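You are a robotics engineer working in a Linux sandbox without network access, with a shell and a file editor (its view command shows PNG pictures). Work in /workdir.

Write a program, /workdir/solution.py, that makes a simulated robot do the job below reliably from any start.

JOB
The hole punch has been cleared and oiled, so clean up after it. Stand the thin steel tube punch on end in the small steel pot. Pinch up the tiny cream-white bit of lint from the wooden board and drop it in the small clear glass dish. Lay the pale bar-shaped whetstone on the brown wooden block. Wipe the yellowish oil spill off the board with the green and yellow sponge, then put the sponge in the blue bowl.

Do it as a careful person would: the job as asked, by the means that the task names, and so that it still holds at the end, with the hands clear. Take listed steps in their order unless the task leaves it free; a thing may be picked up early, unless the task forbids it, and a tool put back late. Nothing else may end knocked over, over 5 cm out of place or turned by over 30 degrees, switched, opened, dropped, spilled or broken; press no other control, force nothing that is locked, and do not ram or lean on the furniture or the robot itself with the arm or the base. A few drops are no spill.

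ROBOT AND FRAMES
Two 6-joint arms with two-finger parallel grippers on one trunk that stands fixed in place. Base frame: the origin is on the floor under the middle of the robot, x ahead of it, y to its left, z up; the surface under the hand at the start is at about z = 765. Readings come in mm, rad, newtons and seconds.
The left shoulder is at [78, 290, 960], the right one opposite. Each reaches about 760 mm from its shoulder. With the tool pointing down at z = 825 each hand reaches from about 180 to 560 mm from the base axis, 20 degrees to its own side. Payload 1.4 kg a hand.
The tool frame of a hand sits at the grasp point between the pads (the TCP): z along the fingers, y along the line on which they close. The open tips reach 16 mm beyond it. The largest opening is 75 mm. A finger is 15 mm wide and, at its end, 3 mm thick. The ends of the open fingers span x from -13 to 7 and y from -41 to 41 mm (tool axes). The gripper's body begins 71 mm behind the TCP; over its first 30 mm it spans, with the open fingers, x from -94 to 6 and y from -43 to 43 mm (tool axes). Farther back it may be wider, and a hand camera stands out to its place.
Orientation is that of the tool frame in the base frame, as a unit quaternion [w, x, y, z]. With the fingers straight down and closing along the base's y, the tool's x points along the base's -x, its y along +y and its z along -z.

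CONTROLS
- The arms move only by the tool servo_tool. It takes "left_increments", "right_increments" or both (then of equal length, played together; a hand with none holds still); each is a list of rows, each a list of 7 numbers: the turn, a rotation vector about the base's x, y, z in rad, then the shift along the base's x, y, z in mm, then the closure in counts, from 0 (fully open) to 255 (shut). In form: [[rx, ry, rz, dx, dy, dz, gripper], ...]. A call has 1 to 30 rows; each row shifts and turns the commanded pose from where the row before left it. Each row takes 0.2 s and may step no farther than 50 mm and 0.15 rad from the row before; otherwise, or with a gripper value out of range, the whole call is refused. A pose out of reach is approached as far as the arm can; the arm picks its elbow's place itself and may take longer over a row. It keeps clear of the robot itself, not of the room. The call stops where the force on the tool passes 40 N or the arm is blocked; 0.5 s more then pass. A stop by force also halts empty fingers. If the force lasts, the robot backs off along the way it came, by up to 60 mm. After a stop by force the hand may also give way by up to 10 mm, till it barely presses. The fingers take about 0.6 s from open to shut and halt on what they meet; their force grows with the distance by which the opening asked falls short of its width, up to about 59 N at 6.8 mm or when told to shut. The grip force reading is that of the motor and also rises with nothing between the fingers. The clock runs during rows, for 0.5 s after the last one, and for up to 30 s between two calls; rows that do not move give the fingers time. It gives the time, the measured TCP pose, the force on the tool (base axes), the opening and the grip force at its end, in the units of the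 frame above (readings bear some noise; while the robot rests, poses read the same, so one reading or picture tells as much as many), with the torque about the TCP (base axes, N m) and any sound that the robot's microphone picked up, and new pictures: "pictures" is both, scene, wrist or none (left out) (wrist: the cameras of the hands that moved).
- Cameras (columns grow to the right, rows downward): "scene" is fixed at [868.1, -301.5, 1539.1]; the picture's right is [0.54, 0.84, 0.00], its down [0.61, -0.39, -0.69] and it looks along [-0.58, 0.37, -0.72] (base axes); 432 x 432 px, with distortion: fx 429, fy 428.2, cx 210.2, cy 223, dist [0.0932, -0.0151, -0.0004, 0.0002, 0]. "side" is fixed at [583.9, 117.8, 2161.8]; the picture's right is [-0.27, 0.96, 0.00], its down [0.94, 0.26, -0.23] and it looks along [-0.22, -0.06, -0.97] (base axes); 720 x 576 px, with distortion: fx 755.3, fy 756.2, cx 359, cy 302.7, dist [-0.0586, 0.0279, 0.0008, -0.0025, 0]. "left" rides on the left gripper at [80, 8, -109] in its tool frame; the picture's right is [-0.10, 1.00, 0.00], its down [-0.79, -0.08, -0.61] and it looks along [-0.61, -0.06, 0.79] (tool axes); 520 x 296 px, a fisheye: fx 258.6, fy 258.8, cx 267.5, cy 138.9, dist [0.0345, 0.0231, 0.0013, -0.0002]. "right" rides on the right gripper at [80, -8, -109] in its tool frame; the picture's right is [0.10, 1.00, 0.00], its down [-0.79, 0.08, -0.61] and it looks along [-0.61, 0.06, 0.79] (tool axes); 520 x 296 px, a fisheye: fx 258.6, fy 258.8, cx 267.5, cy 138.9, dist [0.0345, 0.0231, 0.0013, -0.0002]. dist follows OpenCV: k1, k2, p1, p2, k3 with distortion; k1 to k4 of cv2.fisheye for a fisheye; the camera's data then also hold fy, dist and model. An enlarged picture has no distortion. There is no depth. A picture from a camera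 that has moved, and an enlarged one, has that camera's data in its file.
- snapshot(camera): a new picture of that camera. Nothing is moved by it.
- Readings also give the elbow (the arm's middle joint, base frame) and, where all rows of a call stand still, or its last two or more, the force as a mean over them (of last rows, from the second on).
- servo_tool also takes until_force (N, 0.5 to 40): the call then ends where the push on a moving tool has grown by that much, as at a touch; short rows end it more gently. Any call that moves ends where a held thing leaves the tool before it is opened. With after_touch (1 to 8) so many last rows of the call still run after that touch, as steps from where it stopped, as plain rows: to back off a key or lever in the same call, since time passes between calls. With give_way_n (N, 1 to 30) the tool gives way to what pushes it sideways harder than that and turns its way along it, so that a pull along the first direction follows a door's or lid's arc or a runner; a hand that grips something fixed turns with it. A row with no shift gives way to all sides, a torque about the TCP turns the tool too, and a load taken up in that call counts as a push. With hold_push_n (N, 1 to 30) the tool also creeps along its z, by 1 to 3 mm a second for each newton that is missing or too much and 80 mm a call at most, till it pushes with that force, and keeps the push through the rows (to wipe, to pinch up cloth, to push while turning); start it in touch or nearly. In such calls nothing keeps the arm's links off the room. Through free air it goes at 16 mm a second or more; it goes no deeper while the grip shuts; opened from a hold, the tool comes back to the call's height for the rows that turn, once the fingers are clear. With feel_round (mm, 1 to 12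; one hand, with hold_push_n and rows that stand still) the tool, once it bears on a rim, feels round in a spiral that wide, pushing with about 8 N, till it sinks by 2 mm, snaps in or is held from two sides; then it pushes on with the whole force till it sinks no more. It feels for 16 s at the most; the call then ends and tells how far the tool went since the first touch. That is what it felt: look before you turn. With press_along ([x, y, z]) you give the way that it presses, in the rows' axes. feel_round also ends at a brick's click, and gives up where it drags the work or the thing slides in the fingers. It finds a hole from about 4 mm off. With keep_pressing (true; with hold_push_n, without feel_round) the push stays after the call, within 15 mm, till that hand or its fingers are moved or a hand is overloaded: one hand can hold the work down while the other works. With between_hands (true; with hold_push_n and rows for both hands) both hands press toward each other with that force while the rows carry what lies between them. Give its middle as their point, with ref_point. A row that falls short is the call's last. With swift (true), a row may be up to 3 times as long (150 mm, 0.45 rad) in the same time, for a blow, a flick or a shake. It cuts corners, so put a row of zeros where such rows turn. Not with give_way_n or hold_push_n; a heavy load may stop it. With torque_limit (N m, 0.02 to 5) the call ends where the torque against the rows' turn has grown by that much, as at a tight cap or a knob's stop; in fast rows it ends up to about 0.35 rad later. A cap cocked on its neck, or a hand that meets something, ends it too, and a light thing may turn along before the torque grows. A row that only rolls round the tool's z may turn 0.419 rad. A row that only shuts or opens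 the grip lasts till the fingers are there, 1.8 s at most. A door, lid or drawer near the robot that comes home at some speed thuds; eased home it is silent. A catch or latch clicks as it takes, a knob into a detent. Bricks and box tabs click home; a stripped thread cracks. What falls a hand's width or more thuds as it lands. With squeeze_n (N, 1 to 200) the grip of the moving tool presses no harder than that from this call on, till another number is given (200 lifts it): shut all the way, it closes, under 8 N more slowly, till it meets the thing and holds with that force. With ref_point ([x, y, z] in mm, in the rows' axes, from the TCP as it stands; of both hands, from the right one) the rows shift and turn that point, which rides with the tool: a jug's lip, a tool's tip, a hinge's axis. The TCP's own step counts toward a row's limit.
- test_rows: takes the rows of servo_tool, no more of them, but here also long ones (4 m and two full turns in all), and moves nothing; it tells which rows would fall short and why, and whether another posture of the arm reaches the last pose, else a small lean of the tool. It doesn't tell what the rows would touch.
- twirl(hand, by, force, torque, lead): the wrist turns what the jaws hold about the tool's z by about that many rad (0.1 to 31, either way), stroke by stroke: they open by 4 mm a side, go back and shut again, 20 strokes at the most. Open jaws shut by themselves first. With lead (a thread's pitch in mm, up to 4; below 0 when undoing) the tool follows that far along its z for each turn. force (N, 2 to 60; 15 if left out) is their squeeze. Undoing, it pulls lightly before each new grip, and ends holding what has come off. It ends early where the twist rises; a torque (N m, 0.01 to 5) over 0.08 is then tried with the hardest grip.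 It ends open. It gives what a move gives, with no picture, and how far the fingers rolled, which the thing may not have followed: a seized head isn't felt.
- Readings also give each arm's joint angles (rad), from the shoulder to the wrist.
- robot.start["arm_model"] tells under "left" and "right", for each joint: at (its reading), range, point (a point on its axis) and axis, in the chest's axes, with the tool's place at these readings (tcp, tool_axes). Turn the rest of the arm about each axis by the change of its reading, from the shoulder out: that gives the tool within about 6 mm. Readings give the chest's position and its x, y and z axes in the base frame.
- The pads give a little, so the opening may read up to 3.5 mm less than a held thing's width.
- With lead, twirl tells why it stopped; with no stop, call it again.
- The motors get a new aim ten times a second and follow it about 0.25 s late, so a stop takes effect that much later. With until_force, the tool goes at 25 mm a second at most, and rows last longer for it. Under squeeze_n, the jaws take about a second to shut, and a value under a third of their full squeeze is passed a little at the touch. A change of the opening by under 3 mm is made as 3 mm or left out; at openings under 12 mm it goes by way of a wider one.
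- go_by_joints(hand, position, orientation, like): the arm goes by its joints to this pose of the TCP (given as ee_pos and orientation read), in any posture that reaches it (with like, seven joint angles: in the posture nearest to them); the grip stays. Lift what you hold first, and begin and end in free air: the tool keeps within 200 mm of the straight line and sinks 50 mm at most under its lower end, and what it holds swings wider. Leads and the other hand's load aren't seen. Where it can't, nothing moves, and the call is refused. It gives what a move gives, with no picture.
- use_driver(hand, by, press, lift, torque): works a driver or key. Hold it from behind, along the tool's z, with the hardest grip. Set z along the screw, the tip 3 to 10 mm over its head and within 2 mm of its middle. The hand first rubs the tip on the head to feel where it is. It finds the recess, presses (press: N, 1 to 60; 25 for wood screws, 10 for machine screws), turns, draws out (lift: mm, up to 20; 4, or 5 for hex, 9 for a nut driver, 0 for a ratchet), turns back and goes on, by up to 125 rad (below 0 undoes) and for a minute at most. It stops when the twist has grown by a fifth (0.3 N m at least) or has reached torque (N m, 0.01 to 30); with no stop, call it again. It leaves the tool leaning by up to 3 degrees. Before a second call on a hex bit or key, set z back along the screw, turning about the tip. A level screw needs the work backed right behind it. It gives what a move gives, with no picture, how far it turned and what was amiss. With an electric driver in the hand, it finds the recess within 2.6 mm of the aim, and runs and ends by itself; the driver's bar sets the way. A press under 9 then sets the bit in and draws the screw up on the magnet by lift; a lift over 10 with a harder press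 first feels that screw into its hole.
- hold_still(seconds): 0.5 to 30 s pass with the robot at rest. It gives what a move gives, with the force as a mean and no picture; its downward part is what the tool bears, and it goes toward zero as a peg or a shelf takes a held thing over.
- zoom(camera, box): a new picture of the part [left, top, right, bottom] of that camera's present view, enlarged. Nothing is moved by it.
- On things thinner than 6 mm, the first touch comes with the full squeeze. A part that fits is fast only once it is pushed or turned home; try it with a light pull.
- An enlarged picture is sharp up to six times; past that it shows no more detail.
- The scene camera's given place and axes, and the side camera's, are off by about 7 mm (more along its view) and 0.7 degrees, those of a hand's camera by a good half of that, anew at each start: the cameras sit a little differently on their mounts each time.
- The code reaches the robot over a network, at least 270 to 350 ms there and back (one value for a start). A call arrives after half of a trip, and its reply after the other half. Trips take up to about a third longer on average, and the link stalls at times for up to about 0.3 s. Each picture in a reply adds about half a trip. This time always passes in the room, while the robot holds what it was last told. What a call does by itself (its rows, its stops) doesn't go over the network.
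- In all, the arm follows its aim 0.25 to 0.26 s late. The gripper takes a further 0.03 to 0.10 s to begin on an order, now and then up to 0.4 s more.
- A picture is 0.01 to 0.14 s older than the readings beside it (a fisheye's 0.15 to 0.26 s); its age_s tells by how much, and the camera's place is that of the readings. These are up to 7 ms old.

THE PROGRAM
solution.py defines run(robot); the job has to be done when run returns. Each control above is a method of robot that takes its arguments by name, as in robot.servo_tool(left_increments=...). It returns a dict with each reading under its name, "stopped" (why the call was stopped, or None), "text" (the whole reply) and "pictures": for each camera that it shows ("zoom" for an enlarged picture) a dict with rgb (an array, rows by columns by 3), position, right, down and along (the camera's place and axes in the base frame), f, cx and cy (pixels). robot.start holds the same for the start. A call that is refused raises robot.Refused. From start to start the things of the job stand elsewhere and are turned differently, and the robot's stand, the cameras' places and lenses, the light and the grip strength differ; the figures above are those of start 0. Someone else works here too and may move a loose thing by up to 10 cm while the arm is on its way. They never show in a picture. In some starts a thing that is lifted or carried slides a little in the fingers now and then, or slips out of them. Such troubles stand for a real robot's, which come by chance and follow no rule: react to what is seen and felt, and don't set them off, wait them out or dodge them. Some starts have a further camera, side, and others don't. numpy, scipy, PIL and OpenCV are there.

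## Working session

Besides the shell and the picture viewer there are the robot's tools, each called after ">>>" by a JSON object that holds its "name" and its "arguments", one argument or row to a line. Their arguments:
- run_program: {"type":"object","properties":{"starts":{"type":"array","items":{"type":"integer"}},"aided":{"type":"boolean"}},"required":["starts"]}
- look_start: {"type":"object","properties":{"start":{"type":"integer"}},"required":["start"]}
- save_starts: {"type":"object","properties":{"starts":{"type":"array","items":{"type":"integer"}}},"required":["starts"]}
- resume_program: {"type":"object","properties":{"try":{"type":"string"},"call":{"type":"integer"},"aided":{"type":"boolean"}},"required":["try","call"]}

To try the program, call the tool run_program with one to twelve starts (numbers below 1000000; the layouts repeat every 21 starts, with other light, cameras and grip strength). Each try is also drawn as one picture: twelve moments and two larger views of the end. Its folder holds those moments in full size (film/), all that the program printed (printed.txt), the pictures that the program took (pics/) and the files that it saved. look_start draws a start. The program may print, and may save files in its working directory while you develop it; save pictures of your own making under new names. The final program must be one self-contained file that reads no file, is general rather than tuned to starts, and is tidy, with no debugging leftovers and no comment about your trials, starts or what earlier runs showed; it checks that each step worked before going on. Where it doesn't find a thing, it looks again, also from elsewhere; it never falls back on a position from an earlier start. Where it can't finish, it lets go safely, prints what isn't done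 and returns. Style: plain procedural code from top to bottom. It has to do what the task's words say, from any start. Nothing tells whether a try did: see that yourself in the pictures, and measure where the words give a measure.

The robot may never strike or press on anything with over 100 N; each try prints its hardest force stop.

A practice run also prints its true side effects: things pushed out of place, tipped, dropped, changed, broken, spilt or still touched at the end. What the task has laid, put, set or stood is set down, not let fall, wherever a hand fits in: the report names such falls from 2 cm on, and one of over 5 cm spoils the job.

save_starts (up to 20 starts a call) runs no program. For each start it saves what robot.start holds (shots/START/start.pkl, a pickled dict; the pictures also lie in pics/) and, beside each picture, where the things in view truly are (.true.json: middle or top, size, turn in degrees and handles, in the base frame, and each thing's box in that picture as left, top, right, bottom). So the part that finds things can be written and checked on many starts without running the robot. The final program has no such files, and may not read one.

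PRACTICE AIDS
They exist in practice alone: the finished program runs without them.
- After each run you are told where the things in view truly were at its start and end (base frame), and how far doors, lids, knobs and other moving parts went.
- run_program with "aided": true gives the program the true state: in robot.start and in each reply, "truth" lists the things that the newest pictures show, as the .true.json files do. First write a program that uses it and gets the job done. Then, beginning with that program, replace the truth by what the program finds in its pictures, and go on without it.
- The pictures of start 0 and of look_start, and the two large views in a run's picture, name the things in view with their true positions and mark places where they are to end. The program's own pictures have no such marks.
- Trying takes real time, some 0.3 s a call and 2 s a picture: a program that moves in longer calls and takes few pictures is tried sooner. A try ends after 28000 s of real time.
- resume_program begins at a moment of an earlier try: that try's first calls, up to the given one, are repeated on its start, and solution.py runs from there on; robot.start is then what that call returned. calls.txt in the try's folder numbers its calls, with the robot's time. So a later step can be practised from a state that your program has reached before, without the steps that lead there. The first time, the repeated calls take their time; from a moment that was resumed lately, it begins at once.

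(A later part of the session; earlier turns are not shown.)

```bash
cd /workdir; cat > tab.py <<'E'
import json,glob,os,pickle
def truth(s):
    T={}
    for f in sorted(glob.glob(f'shots/{s}/pics/*.true.json')):
        for t in json.load(open(f))['things']:
            T[t['name']]=t
    return T
if __name__=='__main__':
  names=set()
  for s in range(40):
    T=truth(s); names|=set(T)
    st=pickle.load(open(f'shots/{s}/start.pkl','rb'))
    print(s, list(st['pictures']), st['left_ee_pos'],st['right_ee_pos'],st['chest position'], st['pictures']['scene']['position'],st['pictures']['scene']['rgb'].shape, st['pictures']['scene']['f'],st['pictures']['left']['rgb'].shape,st['pictures']['left']['f'])
  print(names)
  for n in sorted(names):
    print('==',n)
    for s in range(23):
        t=truth(s).get(n)
        if t: print(s,t['centre'],t.get('size'),t.get('yaw'),t.get('tilt'),t.get('foot_top_z'),t.get('corners') if n=='sponge' else '', t.get('top_z',''))
E
python3 tab.py
```

```text
0 ['scene', 'right', 'left', 'side'] [302.0, 144.6, 1012.4] [256.8, -94.1, 1012.5] [-0.0, -0.0, 960.0] [ 868.1 -301.5 1539.1] (432, 432, 3) 429.0 (296, 520, 3) 258.6
1 ['scene', 'right', 'left', 'side'] [321.2, 230.1, 1012.0] [270.6, -32.0, 1012.9] [-0.1, 0.2, 959.8] [1253.1  338.7 1793.8] (432, 432, 3) 583.0 (296, 520, 3) 258.6
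2 ['scene', 'right', 'left', 'side'] [303.3, 135.7, 1012.9] [260.4, -467.9, 1011.3] [-0.0, 0.1, 960.2] [ 870.6  290.5 1650. ] (432, 432, 3) 413.7 (296, 520, 3) 258.6
3 ['scene', 'right', 'left', 'side'] [291.1, 265.8, 1012.4] [268.1, -47.5, 1012.8] [-0.0, -0.1, 960.0] [1033.   184.  1570.7] (432, 432, 3) 475.6 (296, 520, 3) 258.6
4 ['scene', 'right', 'left', 'side'] [305.6, 139.5, 1012.7] [258.3, -91.0, 1013.2] [-0.0, 0.1, 959.9] [1024.7 -356.4 1427.7] (432, 432, 3) 375.5 (296, 520, 3) 258.6
5 ['scene', 'right', 'left', 'side'] [294.2, 159.2, 1012.3] [253.2, -101.5, 1011.6] [-0.1, 0.2, 959.8] [ 539.7 -705.5 1407.8] (432, 432, 3) 398.5 (296, 520, 3) 258.6
6 ['scene', 'right', 'left', 'side'] [281.3, 180.9, 1012.7] [399.3, -302.8, 884.7] [0.2, -0.2, 959.9] [ 928.9 -118.8 1550.3] (432, 432, 3) 370.3 (296, 520, 3) 258.6
7 ['scene', 'right', 'left', 'side'] [286.3, 164.9, 1012.8] [263.5, -69.3, 1012.9] [-0.0, -0.0, 960.0] [1262.1  261.7 1809. ] (432, 432, 3) 583.0 (296, 520, 3) 258.6
8 ['scene', 'right', 'left', 'side'] [303.7, 137.8, 1012.8] [276.1, -444.2, 1012.3] [0.0, 0.2, 960.0] [ 679.4 -534.1 1587.9] (432, 432, 3) 406.1 (296, 520, 3) 258.6
9 ['scene', 'right', 'left', 'side'] [255.8, 97.4, 1012.2] [258.0, -92.6, 1013.1] [-0.1, -0.1, 959.9] [ 615.6  583.  1588.7] (432, 432, 3) 412.1 (296, 520, 3) 258.6
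10 ['scene', 'right', 'left', 'side'] [294.3, 150.5, 1012.2] [289.8, -162.9, 1011.8] [0.0, -0.1, 960.1] [1079.1 -161.7 1448.6] (432, 432, 3) 421.2 (296, 520, 3) 258.6
11 ['scene', 'right', 'left', 'side'] [283.7, 175.4, 1012.8] [288.2, -425.2, 1010.2] [-0.2, -0.1, 960.1] [1061.3 -382.6 1435.8] (432, 432, 3) 322.3 (296, 520, 3) 258.6
12 ['scene', 'right', 'left', 'side'] [304.8, 132.8, 1013.1] [258.7, -468.1, 1010.7] [-0.0, -0.1, 960.0] [ 648.   531.7 1551.3] (432, 432, 3) 406.5 (296, 520, 3) 258.6
13 ['scene', 'right', 'left', 'side'] [325.0, 223.2, 1012.8] [270.9, -36.8, 1013.2] [0.0, 0.1, 960.1] [1480.7  115.4 1566.5] (432, 432, 3) 583.0 (296, 520, 3) 258.6
14 ['scene', 'right', 'left', 'side'] [296.8, 155.4, 1012.3] [254.6, -100.0, 1011.4] [-0.1, 0.1, 959.9] [1084.6 -198.3 1367.4] (432, 432, 3) 431.0 (296, 520, 3) 258.6
15 ['scene', 'right', 'left', 'side'] [312.5, 241.1, 1012.4] [265.5, -67.7, 1013.0] [0.0, -0.1, 960.1] [1151.6  213.7 1450.9] (432, 432, 3) 441.8 (296, 520, 3) 258.6
16 ['scene', 'right', 'left', 'side'] [286.6, 172.6, 1011.4] [271.7, -30.8, 1012.8] [-0.1, -0.0, 960.0] [1134.9 -413.8 1781.4] (432, 432, 3) 583.0 (296, 520, 3) 258.6
17 ['scene', 'right', 'left', 'side'] [290.6, 164.9, 1012.9] [265.3, -58.6, 1012.6] [0.3, -0.1, 959.9] [ 908.4  -42.6 1689.5] (432, 432, 3) 400.4 (296, 520, 3) 258.6
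18 ['scene', 'right', 'left', 'side'] [252.6, 101.3, 1012.9] [303.5, -136.2, 1012.8] [-0.1, 0.1, 960.2] [ 832.9 -370.  1557.8] (432, 432, 3) 369.8 (296, 520, 3) 258.6
19 ['scene', 'right', 'left', 'side'] [303.0, 138.3, 1012.6] [293.9, -153.2, 1012.2] [-0.1, 0.0, 960.1] [1058.7   -2.  1461.8] (432, 432, 3) 433.8 (296, 520, 3) 258.6
20 ['scene', 'right', 'left', 'side'] [320.5, 231.9, 1012.0] [291.7, -419.0, 1010.0] [-0.0, 0.2, 960.1] [ 994.6   61.  1564.5] (432, 432, 3) 472.0 (296, 520, 3) 258.6
21 ['scene', 'right', 'left', 'side'] [293.9, 155.4, 1012.8] [257.3, -92.5, 1012.5] [0.1, 0.1, 960.0] [1048.7   68.3 1946. ] (432, 432, 3) 583.0 (296, 520, 3) 258.6
22 ['scene', 'right', 'left', 'side'] [300.9, 256.1, 1011.8] [270.7, -31.2, 1012.9] [0.0, 0.2, 960.0] [1027.6 -316.  1393.3] (432, 432, 3) 483.2 (296, 520, 3) 258.6
23 ['scene', 'right', 'left', 'side'] [252.5, 105.1, 1012.0] [260.4, -467.5, 1011.0] [0.3, -0.1, 959.9] [ 756.3 -554.3 1645.1] (432, 432, 3) 441.1 (296, 520, 3) 258.6
24 ['scene', 'right', 'left', 'side'] [277.9, 183.1, 1012.1] [263.5, -67.3, 1012.4] [-0.1, -0.2, 959.9] [1130.7    7.  1440.1] (432, 432, 3) 431.9 (296, 520, 3) 258.6
25 ['scene', 'right', 'left', 'side'] [303.1, 143.4, 1012.9] [258.9, -89.8, 1013.1] [-0.0, -0.1, 960.1] [ 925.8   63.6 1674.1] (432, 432, 3) 455.0 (296, 520, 3) 258.6
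26 ['scene', 'right', 'left', 'side'] [258.1, 90.9, 1012.7] [255.4, -95.8, 1011.7] [0.0, 0.0, 959.9] [ 845.3 -142.4 1626.7] (432, 432, 3) 414.1 (296, 520, 3) 258.6
27 ['scene', 'right', 'left', 'side'] [279.4, 181.9, 1012.5] [273.5, -22.0, 1012.6] [-0.1, 0.2, 960.0] [ 702.5  649.  1533.3] (432, 432, 3) 483.5 (296, 520, 3) 258.6
28 ['scene', 'right', 'left', 'side'] [283.0, 172.7, 1012.6] [261.1, -77.5, 1012.9] [-0.0, -0.1, 960.0] [1025.8  346.7 1501.1] (432, 432, 3) 447.4 (296, 520, 3) 258.6
29 ['scene', 'right', 'left', 'side'] [287.9, 171.3, 1012.1] [270.9, -54.0, 1012.3] [-0.1, -0.0, 960.1] [ 880.5   36.5 1644.2] (432, 432, 3) 453.1 (296, 520, 3) 258.6
30 ['scene', 'right', 'left', 'side'] [295.9, 154.1, 1012.9] [307.8, -134.2, 1011.4] [-0.1, 0.0, 960.0] [ 796.8 -393.8 1618.2] (432, 432, 3) 335.0 (296, 520, 3) 258.6
31 ['scene', 'right', 'left', 'side'] [295.4, 150.9, 1011.8] [261.0, -467.3, 1010.7] [-0.1, 0.1, 960.0] [ 787.3 -507.7 1605.7] (432, 432, 3) 392.8 (296, 520, 3) 258.6
32 ['scene', 'right', 'left', 'side'] [322.6, 230.1, 1012.2] [262.3, -71.3, 1013.0] [0.2, -0.0, 960.0] [ 916.1  186.8 1681.7] (432, 432, 3) 456.1 (296, 520, 3) 258.6
33 ['scene', 'right', 'left', 'side'] [256.8, 91.2, 1013.5] [260.2, -469.4, 1010.8] [0.0, 0.2, 960.0] [1032.5 -261.7 1530.7] (432, 432, 3) 415.0 (296, 520, 3) 258.6
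34 ['scene', 'right', 'left', 'side'] [305.8, 249.1, 1012.2] [261.5, -75.7, 1012.6] [0.0, 0.1, 960.0] [1128.8  -91.1 1432.5] (432, 432, 3) 400.6 (296, 520, 3) 258.6
35 ['scene', 'right', 'left', 'side'] [254.2, 103.5, 1012.4] [257.4, -92.9, 1012.1] [-0.0, 0.1, 959.9] [ 836.3  137.1 1665. ] (432, 432, 3) 469.4 (296, 520, 3) 258.6
36 ['scene', 'right', 'left', 'side'] [288.1, 166.7, 1012.8] [267.1, -61.2, 1012.7] [-0.0, -0.0, 959.8] [1134.5  278.7 1457.9] (432, 432, 3) 457.1 (296, 520, 3) 258.6
37 ['scene', 'right', 'left', 'side'] [283.6, 177.4, 1031.9] [267.8, -55.9, 1012.8] [0.0, 0.1, 960.0] [ 926.4  332.7 1602.5] (432, 432, 3) 468.9 (296, 520, 3) 258.6
38 ['scene', 'right', 'left', 'side'] [279.8, 182.3, 1012.3] [269.1, -39.4, 1012.4] [-0.0, -0.1, 959.9] [1120.1  281.3 1965.2] (432, 432, 3) 583.0 (296, 520, 3) 258.6
39 ['scene', 'right', 'left', 'side'] [305.4, 140.9, 1012.9] [262.7, -78.0, 1012.5] [0.2, -0.1, 960.1] [ 620.5 -480.4 1595.2] (432, 432, 3) 375.7 (296, 520, 3) 258.6
{'steel rule', 'burnishing block', 'scrap of card', "cobbler's hammer", 'fine hole punch', 'belt blank', 'tool pot', 'short skewer', 'whetstone', 'water bowl', 'leather scrap', 'lighter', 'stitched belt', 'oily skewer', 'sponge', 'looped strap', 'glass dish'}
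== belt blank
2 [474.0, -657.0, 721.0] None None None None  785.0
6 [430.0, -506.0, 727.0] None None None None  778.0
8 [450.0, -562.0, 722.0] None None None None  781.0
11 [500.0, -512.0, 722.0] None None None None  781.0
12 [474.0, -657.0, 721.0] None None None None  785.0
20 [450.0, -512.0, 722.0] None None None None  781.0
== burnishing block
0 [466.0, -103.0, 776.0] [120.0, 70.0, 22.0] 20.0 0 [765.0, 787.0]  
1 [610.0, 2.0, 776.0] [120.0, 70.0, 22.0] 80.0 0 [765.0, 787.0]  
2 [628.0, -141.0, 776.0] [120.0, 70.0, 22.0] -16.0 0 [765.0, 787.0]  
3 [598.0, -47.0, 776.0] [120.0, 70.0, 22.0] -161.0 0 [765.0, 787.0]  
4 [666.0, -61.0, 776.0] [120.0, 70.0, 22.0] -104.0 0 [765.0, 787.0]  
5 [570.0, -139.0, 776.0] [120.0, 70.0, 22.0] -77.0 0 [765.0, 787.0]  
6 [547.0, -2.0, 776.0] [120.0, 70.0, 22.0] 88.0 0 [765.0, 787.0]  
7 [558.0, -83.0, 776.0] [120.0, 70.0, 22.0] -1.0 0 [765.0, 787.0]  
8 [544.0, -94.0, 776.0] [120.0, 70.0, 22.0] 12.0 0 [765.0, 787.0]  
9 [613.0, -115.0, 776.0] [120.0, 70.0, 22.0] -144.0 0 [765.0, 787.0]  
10 [632.0, -100.0, 776.0] [120.0, 70.0, 22.0] 20.0 0 [765.0, 787.0]  
11 [624.0, -33.0, 776.0] [120.0, 70.0, 22.0] 163.0 0 [765.0, 787.0]  
12 [583.0, -142.0, 776.0] [120.0, 70.0, 22.0] -92.0 0 [765.0, 787.0]  
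13 [601.0, -35.0, 776.0] [120.0, 70.0, 22.0] -105.0 0 [765.0, 787.0]  
14 [514.0, -146.0, 776.0] [120.0, 70.0, 22.0] 26.0 0 [765.0, 787.0]  
15 [645.0, -24.0, 776.0] [120.0, 70.0, 22.0] -111.0 0 [765.0, 787.0]  
16 [505.0, -43.0, 776.0] [120.0, 70.0, 22.0] -99.0 0 [765.0, 787.0]  
17 [638.0, 6.0, 776.0] [120.0, 70.0, 22.0] -32.0 0 [765.0, 787.0]  
18 [636.0, -95.0, 776.0] [120.0, 70.0, 22.0] -9.0 0 [765.0, 787.0]  
19 [566.0, -90.0, 776.0] [120.0, 70.0, 22.0] 152.0 0 [765.0, 787.0]  
20 [597.0, -6.0, 776.0] [120.0, 70.0, 22.0] 9.0 0 [765.0, 787.0]  
21 [466.0, -103.0, 776.0] [120.0, 70.0, 22.0] 20.0 0 [765.0, 787.0]  
22 [610.0, 2.0, 776.0] [120.0, 70.0, 22.0] 80.0 0 [765.0, 787.0]  
== cobbler's hammer
0 [401.0, -398.0, 778.0] [190.0, 135.0, 27.0] 47.0 1 [763.0, 792.0]  
1 [451.0, -348.0, 778.0] [190.0, 135.0, 27.0] 46.0 1 [763.0, 792.0]  
2 [501.0, -448.0, 778.0] [190.0, 135.0, 27.0] 46.0 1 [763.0, 792.0]  
3 [451.0, -348.0, 778.0] [190.0, 135.0, 27.0] 46.0 1 [763.0, 792.0]  
4 [501.0, -398.0, 778.0] [190.0, 135.0, 27.0] 47.0 1 [763.0, 792.0]  
5 [401.0, -448.0, 778.0] [190.0, 135.0, 27.0] 46.0 1 [763.0, 792.0]  
6 [401.0, -348.0, 778.0] [190.0, 135.0, 27.0] 47.0 1 [763.0, 792.0]  
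8 [451.0, -398.0, 778.0] [190.0, 135.0, 27.0] 46.0 1 [763.0, 792.0]  
10 [501.0, -448.0, 778.0] [190.0, 135.0, 27.0] 46.0 1 [763.0, 792.0]  
11 [501.0, -348.0, 778.0] [190.0, 135.0, 27.0] 47.0 1 [763.0, 792.0]  
12 [501.0, -448.0, 778.0] [190.0, 135.0, 27.0] 46.0 1 [763.0, 792.0]  
13 [501.0, -348.0, 778.0] [190.0, 135.0, 27.0] 46.0 1 [763.0, 792.0]  
15 [501.0, -348.0, 778.0] [190.0, 135.0, 27.0] 46.0 1 [763.0, 792.0]  
16 [451.0, -348.0, 778.0] [190.0, 135.0, 27.0] 47.0 1 [763.0, 792.0]  
17 [501.0, -348.0, 778.0] [190.0, 135.0, 27.0] 46.0 1 [763.0, 792.0]  
18 [501.0, -398.0, 778.0] [190.0, 135.0, 27.0] 46.0 1 [763.0, 792.0]  
19 [451.0, -448.0, 778.0] [190.0, 135.0, 27.0] 46.0 1 [763.0, 792.0]  
20 [451.0, -348.0, 778.0] [190.0, 135.0, 27.0] 46.0 1 [763.0, 792.0]  
21 [401.0, -398.0, 778.0] [190.0, 135.0, 27.0] 47.0 1 [763.0, 792.0]  
22 [451.0, -348.0, 778.0] [190.0, 135.0, 27.0] 46.0 1 [763.0, 792.0]  
== fine hole punch
0 [268.0, -240.0, 768.0] [78.0, 6.0, 7.0] 64.0 30 [764.0, 772.0]  
1 [318.0, -190.0, 768.0] [78.0, 6.0, 7.0] 64.0 30 [764.0, 772.0]  
2 [368.0, -290.0, 768.0] [78.0, 6.0, 7.0] 64.0 30 [764.0, 772.0]  
3 [318.0, -190.0, 768.0] [78.0, 6.0, 7.0] 64.0 30 [764.0, 772.0]  
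4 [368.0, -240.0, 768.0] [78.0, 6.0, 7.0] 64.0 30 [764.0, 772.0]  
5 [268.0, -290.0, 768.0] [78.0, 6.0, 7.0] 64.0 30 [764.0, 772.0]  
6 [268.0, -190.0, 768.0] [78.0, 6.0, 7.0] 64.0 30 [764.0, 772.0]  
7 [368.0, -240.0, 768.0] [78.0, 6.0, 7.0] 64.0 30 [764.0, 772.0]  
8 [318.0, -240.0, 768.0] [78.0, 6.0, 7.0] 64.0 30 [764.0, 772.0]  
9 [368.0, -290.0, 768.0] [78.0, 6.0, 7.0] 64.0 30 [764.0, 772.0]  
10 [368.0, -290.0, 768.0] [78.0, 6.0, 7.0] 64.0 30 [764.0, 772.0]  
11 [368.0, -190.0, 768.0] [78.0, 6.0, 7.0] 64.0 30 [764.0, 772.0]  
12 [368.0, -290.0, 768.0] [78.0, 6.0, 7.0] 64.0 30 [764.0, 772.0]  
13 [368.0, -190.0, 768.0] [78.0, 6.0, 7.0] 64.0 30 [764.0, 772.0]  
14 [318.0, -290.0, 768.0] [78.0, 6.0, 7.0] 64.0 30 [764.0, 772.0]  
15 [368.0, -190.0, 768.0] [78.0, 6.0, 7.0] 64.0 30 [764.0, 772.0]  
16 [318.0, -190.0, 768.0] [78.0, 6.0, 7.0] 64.0 30 [764.0, 772.0]  
17 [368.0, -190.0, 768.0] [78.0, 6.0, 7.0] 64.0 30 [764.0, 772.0]  
18 [368.0, -240.0, 768.0] [78.0, 6.0, 7.0] 64.0 30 [764.0, 772.0]  
19 [318.0, -290.0, 768.0] [78.0, 6.0, 7.0] 64.0 30 [764.0, 772.0]  
20 [318.0, -190.0, 768.0] [78.0, 6.0, 7.0] 64.0 30 [764.0, 772.0]  
21 [268.0, -240.0, 768.0] [78.0, 6.0, 7.0] 64.0 30 [764.0, 772.0]  
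22 [318.0, -190.0, 768.0] [78.0, 6.0, 7.0] 64.0 30 [764.0, 772.0]  
== glass dish
0 [400.0, 13.0, 774.0] [55.0, 54.0, 17.0] -90.0 0 [765.0, 782.0]  
1 [450.0, 63.0, 774.0] [55.0, 54.0, 17.0] -90.0 0 [765.0, 782.0]  
2 [500.0, -37.0, 774.0] [55.0, 54.0, 17.0] -90.0 0 [765.0, 782.0]  
3 [450.0, 63.0, 774.0] [55.0, 54.0, 17.0] -90.0 0 [765.0, 782.0]  
4 [500.0, 13.0, 774.0] [55.0, 54.0, 17.0] -90.0 0 [765.0, 782.0]  
5 [400.0, -37.0, 774.0] [55.0, 54.0, 17.0] -90.0 0 [765.0, 782.0]  
6 [400.0, 63.0, 774.0] [55.0, 54.0, 17.0] -90.0 0 [765.0, 782.0]  
7 [500.0, 13.0, 774.0] [55.0, 54.0, 17.0] -90.0 0 [765.0, 782.0]  
8 [450.0, 13.0, 774.0] [55.0, 54.0, 17.0] -90.0 0 [765.0, 782.0]  
9 [500.0, -37.0, 774.0] [55.0, 54.0, 17.0] -90.0 0 [765.0, 782.0]  
10 [500.0, -37.0, 774.0] [55.0, 54.0, 17.0] -90.0 0 [765.0, 782.0]  
11 [500.0, 63.0, 774.0] [55.0, 54.0, 17.0] -90.0 0 [765.0, 782.0]  
12 [500.0, -37.0, 774.0] [55.0, 54.0, 17.0] -90.0 0 [765.0, 782.0]  
13 [500.0, 63.0, 774.0] [55.0, 54.0, 17.0] -90.0 0 [765.0, 782.0]  
14 [450.0, -37.0, 774.0] [55.0, 54.0, 17.0] -90.0 0 [765.0, 782.0]  
15 [500.0, 63.0, 774.0] [55.0, 54.0, 17.0] -90.0 0 [765.0, 782.0]  
16 [450.0, 63.0, 774.0] [55.0, 54.0, 17.0] -90.0 0 [765.0, 782.0]  
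17 [500.0, 63.0, 774.0] [55.0, 54.0, 17.0] -90.0 0 [765.0, 782.0]  
18 [500.0, 13.0, 774.0] [55.0, 54.0, 17.0] -90.0 0 [765.0, 782.0]  
19 [450.0, -37.0, 774.0] [55.0, 54.0, 17.0] -90.0 0 [765.0, 782.0]  
20 [450.0, 63.0, 774.0] [55.0, 54.0, 17.0] -90.0 0 [765.0, 782.0]  
21 [400.0, 13.0, 774.0] [55.0, 54.0, 17.0] -90.0 0 [765.0, 782.0]  
22 [450.0, 63.0, 774.0] [55.0, 54.0, 17.0] -90.0 0 [765.0, 782.0]  
== leather scrap
0 [640.0, 210.0, 766.0] [4.0, 16.0, 2.0] -90.0 0 [765.0, 767.0]  
1 [690.0, 260.0, 766.0] [4.0, 16.0, 2.0] -90.0 0 [765.0, 767.0]  
5 [640.0, 160.0, 766.0] [4.0, 16.0, 2.0] -90.0 0 [765.0, 767.0]  
21 [640.0, 210.0, 766.0] [4.0, 16.0, 2.0] -90.0 0 [765.0, 767.0]  
== lighter
0 [620.0, 300.0, 770.0] [80.0, 24.0, 11.0] -90.0 0 [765.0, 776.0]  
1 [670.0, 350.0, 770.0] [80.0, 24.0, 11.0] -90.0 0 [765.0, 776.0]  
5 [620.0, 250.0, 770.0] [80.0, 24.0, 11.0] -90.0 0 [765.0, 776.0]  
21 [620.0, 300.0, 770.0] [80.0, 24.0, 11.0] -90.0 0 [765.0, 776.0]  
== looped strap
0 [509.0, -283.0, 773.0] None None None None  797.0
1 [557.0, -236.0, 773.0] None None None None  797.0
3 [559.0, -233.0, 773.0] None None None None  797.0
5 [509.0, -333.0, 773.0] None None None None  797.0
6 [509.0, -233.0, 773.0] None None None None  797.0
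10 [609.0, -333.0, 773.0] None None None None  797.0
13 [609.0, -233.0, 773.0] None None None None  797.0
15 [609.0, -233.0, 773.0] None None None None  797.0
16 [559.0, -233.0, 773.0] None None None None  797.0
18 [609.0, -283.0, 773.0] None None None None  797.0
19 [559.0, -333.0, 773.0] None None None None  797.0
21 [509.0, -283.0, 773.0] None None None None  797.0
22 [557.0, -236.0, 773.0] None None None None  797.0
== oily skewer
0 [620.0, -50.0, 766.0] [207.0, 3.0, 3.0] -90.0 0 [765.0, 768.0]  
5 [620.0, -100.0, 766.0] [207.0, 3.0, 3.0] -90.0 0 [765.0, 768.0]  
21 [620.0, -50.0, 766.0] [207.0, 3.0, 3.0] -90.0 0 [765.0, 768.0]  
== scrap of card
5 [583.0, 384.0, 760.0] None None None None  760.0
== short skewer
0 [650.0, 50.0, 766.0] [118.0, 2.0, 2.0] -90.0 0 [765.0, 767.0]  
21 [650.0, 50.0, 766.0] [118.0, 2.0, 2.0] -90.0 0 [765.0, 767.0]  
== sponge
0 [289.0, 298.0, 781.0] None None None None [[342.0, 291.0, 794.0], [316.0, 345.0, 768.0], [236.0, 305.0, 768.0], [262.0, 251.0, 782.0]] 797.0
1 [316.0, 381.0, 781.0] None None None None [[368.0, 366.0, 782.0], [310.0, 434.0, 794.0], [264.0, 395.0, 782.0], [323.0, 327.0, 768.0]] 797.0
2 [360.0, 273.0, 781.0] None None None None [[413.0, 285.0, 768.0], [329.0, 317.0, 794.0], [307.0, 261.0, 768.0], [391.0, 229.0, 768.0]] 797.0
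3 [366.0, 390.0, 781.0] None None None None [[410.0, 359.0, 768.0], [412.0, 419.0, 782.0], [322.0, 421.0, 794.0], [321.0, 361.0, 782.0]] 797.0
4 [403.0, 272.0, 781.0] None None None None [[454.0, 289.0, 768.0], [407.0, 326.0, 768.0], [352.0, 255.0, 782.0], [399.0, 218.0, 768.0]] 797.0
5 [314.0, 246.0, 781.0] None None None None [[361.0, 273.0, 782.0], [307.0, 299.0, 768.0], [267.0, 219.0, 768.0], [321.0, 192.0, 768.0]] 797.0
6 [319.0, 374.0, 781.0] None None None None [[369.0, 394.0, 768.0], [320.0, 428.0, 768.0], [269.0, 354.0, 782.0], [318.0, 320.0, 768.0]] 797.0
7 [393.0, 244.0, 781.0] None None None None [[439.0, 215.0, 768.0], [437.0, 275.0, 782.0], [347.0, 273.0, 794.0], [349.0, 213.0, 782.0]] 797.0
8 [354.0, 284.0, 781.0] None None None None [[387.0, 327.0, 794.0], [327.0, 331.0, 768.0], [321.0, 241.0, 768.0], [381.0, 237.0, 782.0]] 797.0
9 [352.0, 279.0, 781.0] None None None None [[402.0, 259.0, 782.0], [351.0, 333.0, 794.0], [302.0, 299.0, 782.0], [353.0, 225.0, 768.0]] 797.0
10 [429.0, 243.0, 781.0] None None None None [[482.0, 251.0, 782.0], [401.0, 289.0, 794.0], [376.0, 234.0, 768.0], [457.0, 197.0, 768.0]] 797.0
11 [369.0, 309.0, 781.0] None None None None [[415.0, 282.0, 782.0], [412.0, 341.0, 768.0], [323.0, 336.0, 768.0], [326.0, 277.0, 768.0]] 797.0
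12 [356.0, 220.0, 781.0] None None None None [[407.0, 201.0, 768.0], [354.0, 274.0, 768.0], [305.0, 239.0, 768.0], [358.0, 166.0, 794.0]] 797.0
13 [350.0, 361.0, 781.0] None None None None [[404.0, 367.0, 782.0], [365.0, 413.0, 768.0], [297.0, 355.0, 768.0], [335.0, 309.0, 768.0]] 797.0
14 [305.0, 262.0, 781.0] None None None None [[348.0, 294.0, 768.0], [291.0, 314.0, 782.0], [262.0, 229.0, 794.0], [319.0, 210.0, 782.0]] 797.0
15 [423.0, 372.0, 781.0] None None None None [[469.0, 344.0, 782.0], [466.0, 404.0, 768.0], [377.0, 399.0, 768.0], [380.0, 340.0, 768.0]] 797.0
16 [411.0, 395.0, 781.0] None None None None [[458.0, 421.0, 768.0], [369.0, 429.0, 768.0], [364.0, 369.0, 768.0], [453.0, 361.0, 782.0]] 797.0
17 [414.0, 359.0, 781.0] None None None None [[463.0, 336.0, 768.0], [416.0, 413.0, 768.0], [365.0, 382.0, 768.0], [412.0, 305.0, 782.0]] 797.0
18 [326.0, 261.0, 781.0] None None None None [[357.0, 217.0, 782.0], [355.0, 307.0, 768.0], [295.0, 305.0, 782.0], [297.0, 215.0, 794.0]] 797.0
19 [309.0, 284.0, 781.0] None None None None [[343.0, 242.0, 768.0], [335.0, 331.0, 768.0], [275.0, 326.0, 782.0], [283.0, 237.0, 794.0]] 797.0
20 [380.0, 343.0, 781.0] None None None None [[417.0, 303.0, 768.0], [403.0, 392.0, 768.0], [344.0, 383.0, 768.0], [357.0, 294.0, 794.0]] 797.0
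21 [289.0, 298.0, 781.0] None None None None [[342.0, 291.0, 794.0], [316.0, 345.0, 768.0], [236.0, 305.0, 768.0], [262.0, 251.0, 782.0]] 797.0
22 [316.0, 381.0, 781.0] None None None None [[368.0, 366.0, 782.0], [310.0, 434.0, 794.0], [264.0, 395.0, 782.0], [323.0, 327.0, 768.0]] 797.0
== steel rule
0 [484.0, 448.0, 762.0] [1000.0, 31.0, 1.0] 14.0 1 [758.0, 765.0]  
1 [534.0, 498.0, 762.0] [1000.0, 31.0, 1.0] 14.0 1 [758.0, 765.0]  
3 [534.0, 498.0, 762.0] [1000.0, 31.0, 1.0] 14.0 1 [758.0, 765.0]  
5 [484.0, 398.0, 762.0] [1000.0, 31.0, 1.0] 14.0 1 [758.0, 765.0]  
14 [534.0, 398.0, 762.0] [1000.0, 31.0, 1.0] 14.0 1 [758.0, 765.0]  
15 [584.0, 498.0, 762.0] [1000.0, 31.0, 1.0] 14.0 1 [758.0, 765.0]  
19 [534.0, 398.0, 762.0] [1000.0, 31.0, 1.0] 14.0 1 [758.0, 765.0]  
21 [484.0, 448.0, 762.0] [1000.0, 31.0, 1.0] 14.0 1 [758.0, 765.0]  
22 [534.0, 498.0, 762.0] [1000.0, 31.0, 1.0] 14.0 1 [758.0, 765.0]  
== stitched belt
2 [415.0, -520.0, 775.0] None None None None  805.0
6 [315.0, -420.0, 775.0] None None None None  805.0
8 [365.0, -470.0, 775.0] None None None None  805.0
11 [415.0, -420.0, 775.0] None None None None  805.0
12 [415.0, -520.0, 775.0] None None None None  805.0
18 [415.0, -470.0, 775.0] None None None None  805.0
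20 [365.0, -420.0, 775.0] None None None None  805.0
== tool pot
0 [512.0, -213.0, 790.0] [52.0, 52.0, 50.0] -179.0 0 [765.0, 815.0]  
1 [548.0, -146.0, 793.0] [52.0, 52.0, 50.0] 143.0 9 [763.0, 824.0]  
2 [592.0, -272.0, 790.0] [52.0, 52.0, 50.0] 12.0 0 [765.0, 815.0]  
3 [461.0, -94.0, 790.0] [52.0, 52.0, 50.0] -163.0 0 [765.0, 815.0]  
4 [636.0, -212.0, 790.0] [52.0, 52.0, 50.0] -137.0 0 [765.0, 815.0]  
5 [431.0, -184.0, 790.0] [52.0, 52.0, 50.0] -89.0 0 [765.0, 815.0]  
6 [417.0, -98.0, 790.0] [52.0, 52.0, 50.0] 160.0 0 [765.0, 815.0]  
7 [620.0, -232.0, 790.0] [52.0, 52.0, 50.0] -127.0 0 [765.0, 815.0]  
8 [516.0, -218.0, 790.0] [52.0, 52.0, 50.0] -7.0 0 [765.0, 815.0]  
9 [611.0, -232.0, 793.0] [52.0, 52.0, 50.0] -69.0 8 [763.0, 823.0]  
10 [516.0, -263.0, 791.0] [52.0, 52.0, 50.0] -150.0 3 [764.0, 818.0]  
11 [650.0, -168.0, 790.0] [52.0, 52.0, 50.0] 136.0 0 [765.0, 815.0]  
12 [605.0, -279.0, 790.0] [52.0, 52.0, 50.0] 108.0 0 [765.0, 815.0]  
13 [635.0, -185.0, 790.0] [52.0, 52.0, 50.0] 13.0 0 [765.0, 815.0]  
14 [513.0, -260.0, 790.0] [52.0, 52.0, 50.0] -23.0 0 [765.0, 815.0]  
15 [514.0, -166.0, 790.0] [52.0, 52.0, 50.0] -131.0 0 [765.0, 815.0]  
16 [514.0, -164.0, 790.0] [52.0, 52.0, 50.0] 108.0 0 [765.0, 815.0]  
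17 [527.0, -173.0, 790.0] [52.0, 52.0, 50.0] -16.0 0 [765.0, 815.0]  
18 [511.0, -217.0, 790.0] [52.0, 52.0, 50.0] -17.0 0 [765.0, 815.0]  
19 [526.0, -244.0, 792.0] [52.0, 52.0, 50.0] 32.0 4 [764.0, 819.0]  
20 [561.0, -149.0, 794.0] [52.0, 52.0, 50.0] -24.0 10 [763.0, 825.0]  
21 [512.0, -213.0, 790.0] [52.0, 52.0, 50.0] -179.0 0 [765.0, 815.0]  
22 [548.0, -146.0, 793.0] [52.0, 52.0, 50.0] 143.0 9 [763.0, 824.0]  
== water bowl
0 [460.0, 305.0, 793.0] [140.0, 136.0, 56.0] -153.0 0 [765.0, 821.0]  
1 [498.0, 316.0, 793.0] [140.0, 136.0, 56.0] -7.0 0 [765.0, 821.0]  
2 [544.0, 213.0, 793.0] [140.0, 136.0, 56.0] -83.0 0 [765.0, 821.0]  
3 [546.0, 365.0, 793.0] [140.0, 136.0, 56.0] -111.0 0 [765.0, 821.0]  
4 [601.0, 286.0, 793.0] [140.0, 136.0, 56.0] -26.0 0 [765.0, 821.0]  
5 [490.0, 227.0, 793.0] [140.0, 136.0, 56.0] 142.0 0 [765.0, 821.0]  
6 [515.0, 328.0, 793.0] [140.0, 136.0, 56.0] 92.0 0 [765.0, 821.0]  
7 [584.0, 285.0, 793.0] [140.0, 136.0, 56.0] -47.0 0 [765.0, 821.0]  
8 [503.0, 274.0, 793.0] [140.0, 136.0, 56.0] -177.0 0 [765.0, 821.0]  
9 [598.0, 275.0, 793.0] [140.0, 136.0, 56.0] -159.0 0 [765.0, 821.0]  
10 [601.0, 203.0, 793.0] [140.0, 136.0, 56.0] 174.0 0 [765.0, 821.0]  
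11 [580.0, 342.0, 793.0] [140.0, 136.0, 56.0] -72.0 0 [765.0, 821.0]  
12 [561.0, 251.0, 793.0] [140.0, 136.0, 56.0] -24.0 0 [765.0, 821.0]  
13 [603.0, 348.0, 793.0] [140.0, 136.0, 56.0] 19.0 0 [765.0, 821.0]  
14 [482.0, 255.0, 793.0] [140.0, 136.0, 56.0] 140.0 0 [765.0, 821.0]  
15 [608.0, 382.0, 793.0] [140.0, 136.0, 56.0] 180.0 0 [765.0, 821.0]  
16 [554.0, 297.0, 793.0] [140.0, 136.0, 56.0] 174.0 0 [765.0, 821.0]  
17 [569.0, 344.0, 793.0] [140.0, 136.0, 56.0] -21.0 0 [765.0, 821.0]  
18 [570.0, 236.0, 793.0] [140.0, 136.0, 56.0] -178.0 0 [765.0, 821.0]  
19 [537.0, 247.0, 793.0] [140.0, 136.0, 56.0] 153.0 0 [765.0, 821.0]  
20 [547.0, 305.0, 793.0] [140.0, 136.0, 56.0] 4.0 0 [765.0, 821.0]  
21 [460.0, 305.0, 793.0] [140.0, 136.0, 56.0] -153.0 0 [765.0, 821.0]  
22 [498.0, 316.0, 793.0] [140.0, 136.0, 56.0] -7.0 0 [765.0, 821.0]  
== whetstone
0 [499.0, 130.0, 788.0] [199.0, 40.0, 45.0] 0.0 0 [765.0, 810.0]  
1 [549.0, 180.0, 788.0] [199.0, 40.0, 45.0] 0.0 0 [765.0, 810.0]  
2 [599.0, 80.0, 788.0] [199.0, 40.0, 45.0] 0.0 0 [765.0, 810.0]  
3 [549.0, 180.0, 788.0] [199.0, 40.0, 45.0] 0.0 0 [765.0, 810.0]  
4 [599.0, 130.0, 788.0] [199.0, 40.0, 45.0] 0.0 0 [765.0, 810.0]  
5 [499.0, 80.0, 788.0] [199.0, 40.0, 45.0] 0.0 0 [765.0, 810.0]  
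6 [499.0, 180.0, 788.0] [199.0, 40.0, 45.0] 0.0 0 [765.0, 810.0]  
7 [599.0, 130.0, 788.0] [199.0, 40.0, 45.0] 0.0 0 [765.0, 810.0]  
8 [549.0, 130.0, 788.0] [199.0, 40.0, 45.0] 0.0 0 [765.0, 810.0]  
9 [599.0, 80.0, 788.0] [199.0, 40.0, 45.0] 0.0 0 [765.0, 810.0]  
10 [599.0, 80.0, 788.0] [199.0, 40.0, 45.0] 0.0 0 [765.0, 810.0]  
11 [599.0, 180.0, 788.0] [199.0, 40.0, 45.0] 0.0 0 [765.0, 810.0]  
12 [599.0, 80.0, 788.0] [199.0, 40.0, 45.0] 0.0 0 [765.0, 810.0]  
13 [599.0, 180.0, 788.0] [199.0, 40.0, 45.0] 0.0 0 [765.0, 810.0]  
14 [549.0, 80.0, 788.0] [199.0, 40.0, 45.0] 0.0 0 [765.0, 810.0]  
15 [599.0, 180.0, 788.0] [199.0, 40.0, 45.0] 0.0 0 [765.0, 810.0]  
16 [549.0, 180.0, 788.0] [199.0, 40.0, 45.0] 0.0 0 [765.0, 810.0]  
17 [599.0, 180.0, 788.0] [199.0, 40.0, 45.0] 0.0 0 [765.0, 810.0]  
18 [599.0, 130.0, 788.0] [199.0, 40.0, 45.0] 0.0 0 [765.0, 810.0]  
19 [549.0, 80.0, 788.0] [199.0, 40.0, 45.0] 0.0 0 [765.0, 810.0]  
20 [549.0, 180.0, 788.0] [199.0, 40.0, 45.0] 0.0 0 [765.0, 810.0]  
21 [499.0, 130.0, 788.0] [199.0, 40.0, 45.0] 0.0 0 [765.0, 810.0]  
22 [549.0, 180.0, 788.0] [199.0, 40.0, 45.0] 0.0 0 [765.0, 810.0]  
```

```bash
cd /workdir; mkdir -p v; cat > mont.py <<'E'
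import cv2,numpy as np,sys
def mont(files,out,cols,scale=1.0,labels=None):
    ims=[cv2.imread(f) if isinstance(f,str) else f for f in files]
    ims=[cv2.resize(i,None,fx=scale,fy=scale,interpolation=cv2.INTER_CUBIC if scale>1 else cv2.INTER_AREA) for i in ims]
    h=max(i.shape[0] for i in ims); w=max(i.shape[1] for i in ims)
    rows=(len(ims)+cols-1)//cols
    M=np.zeros((rows*h,cols*w,3),np.uint8)
    for k,i in enumerate(ims):
        r,c=divmod(k,cols); M[r*h:r*h+i.shape[0],c*w:c*w+i.shape[1]]=i
        lab=labels[k] if labels else (files[k].split('/')[-1] if isinstance(files[k],str) else str(k))
        cv2.putText(M,str(lab),(c*w+3,r*h+14),0,0.5,(0,255,255),1)
    cv2.imwrite(out,M)
if __name__=='__main__':
    mont(sys.argv[4:],sys.argv[1],int(sys.argv[2]),float(sys.argv[3]))
E
python3 -c "
from mont import *
mont([f'shots/{s}/pics/000_side.png' for s in range(4)],'v/a.png',2,1.0,list(range(4)))
mont([f'shots/{s}/pics/000_scene.png' for s in range(12)],'v/b.png',4,1.0,list(range(12)))
mont([f'shots/{s}/pics/000_{c}.png' for s in range(3) for c in ('right','left')],'v/c.png',2,1.5)
"
```

```text
(no output)
```

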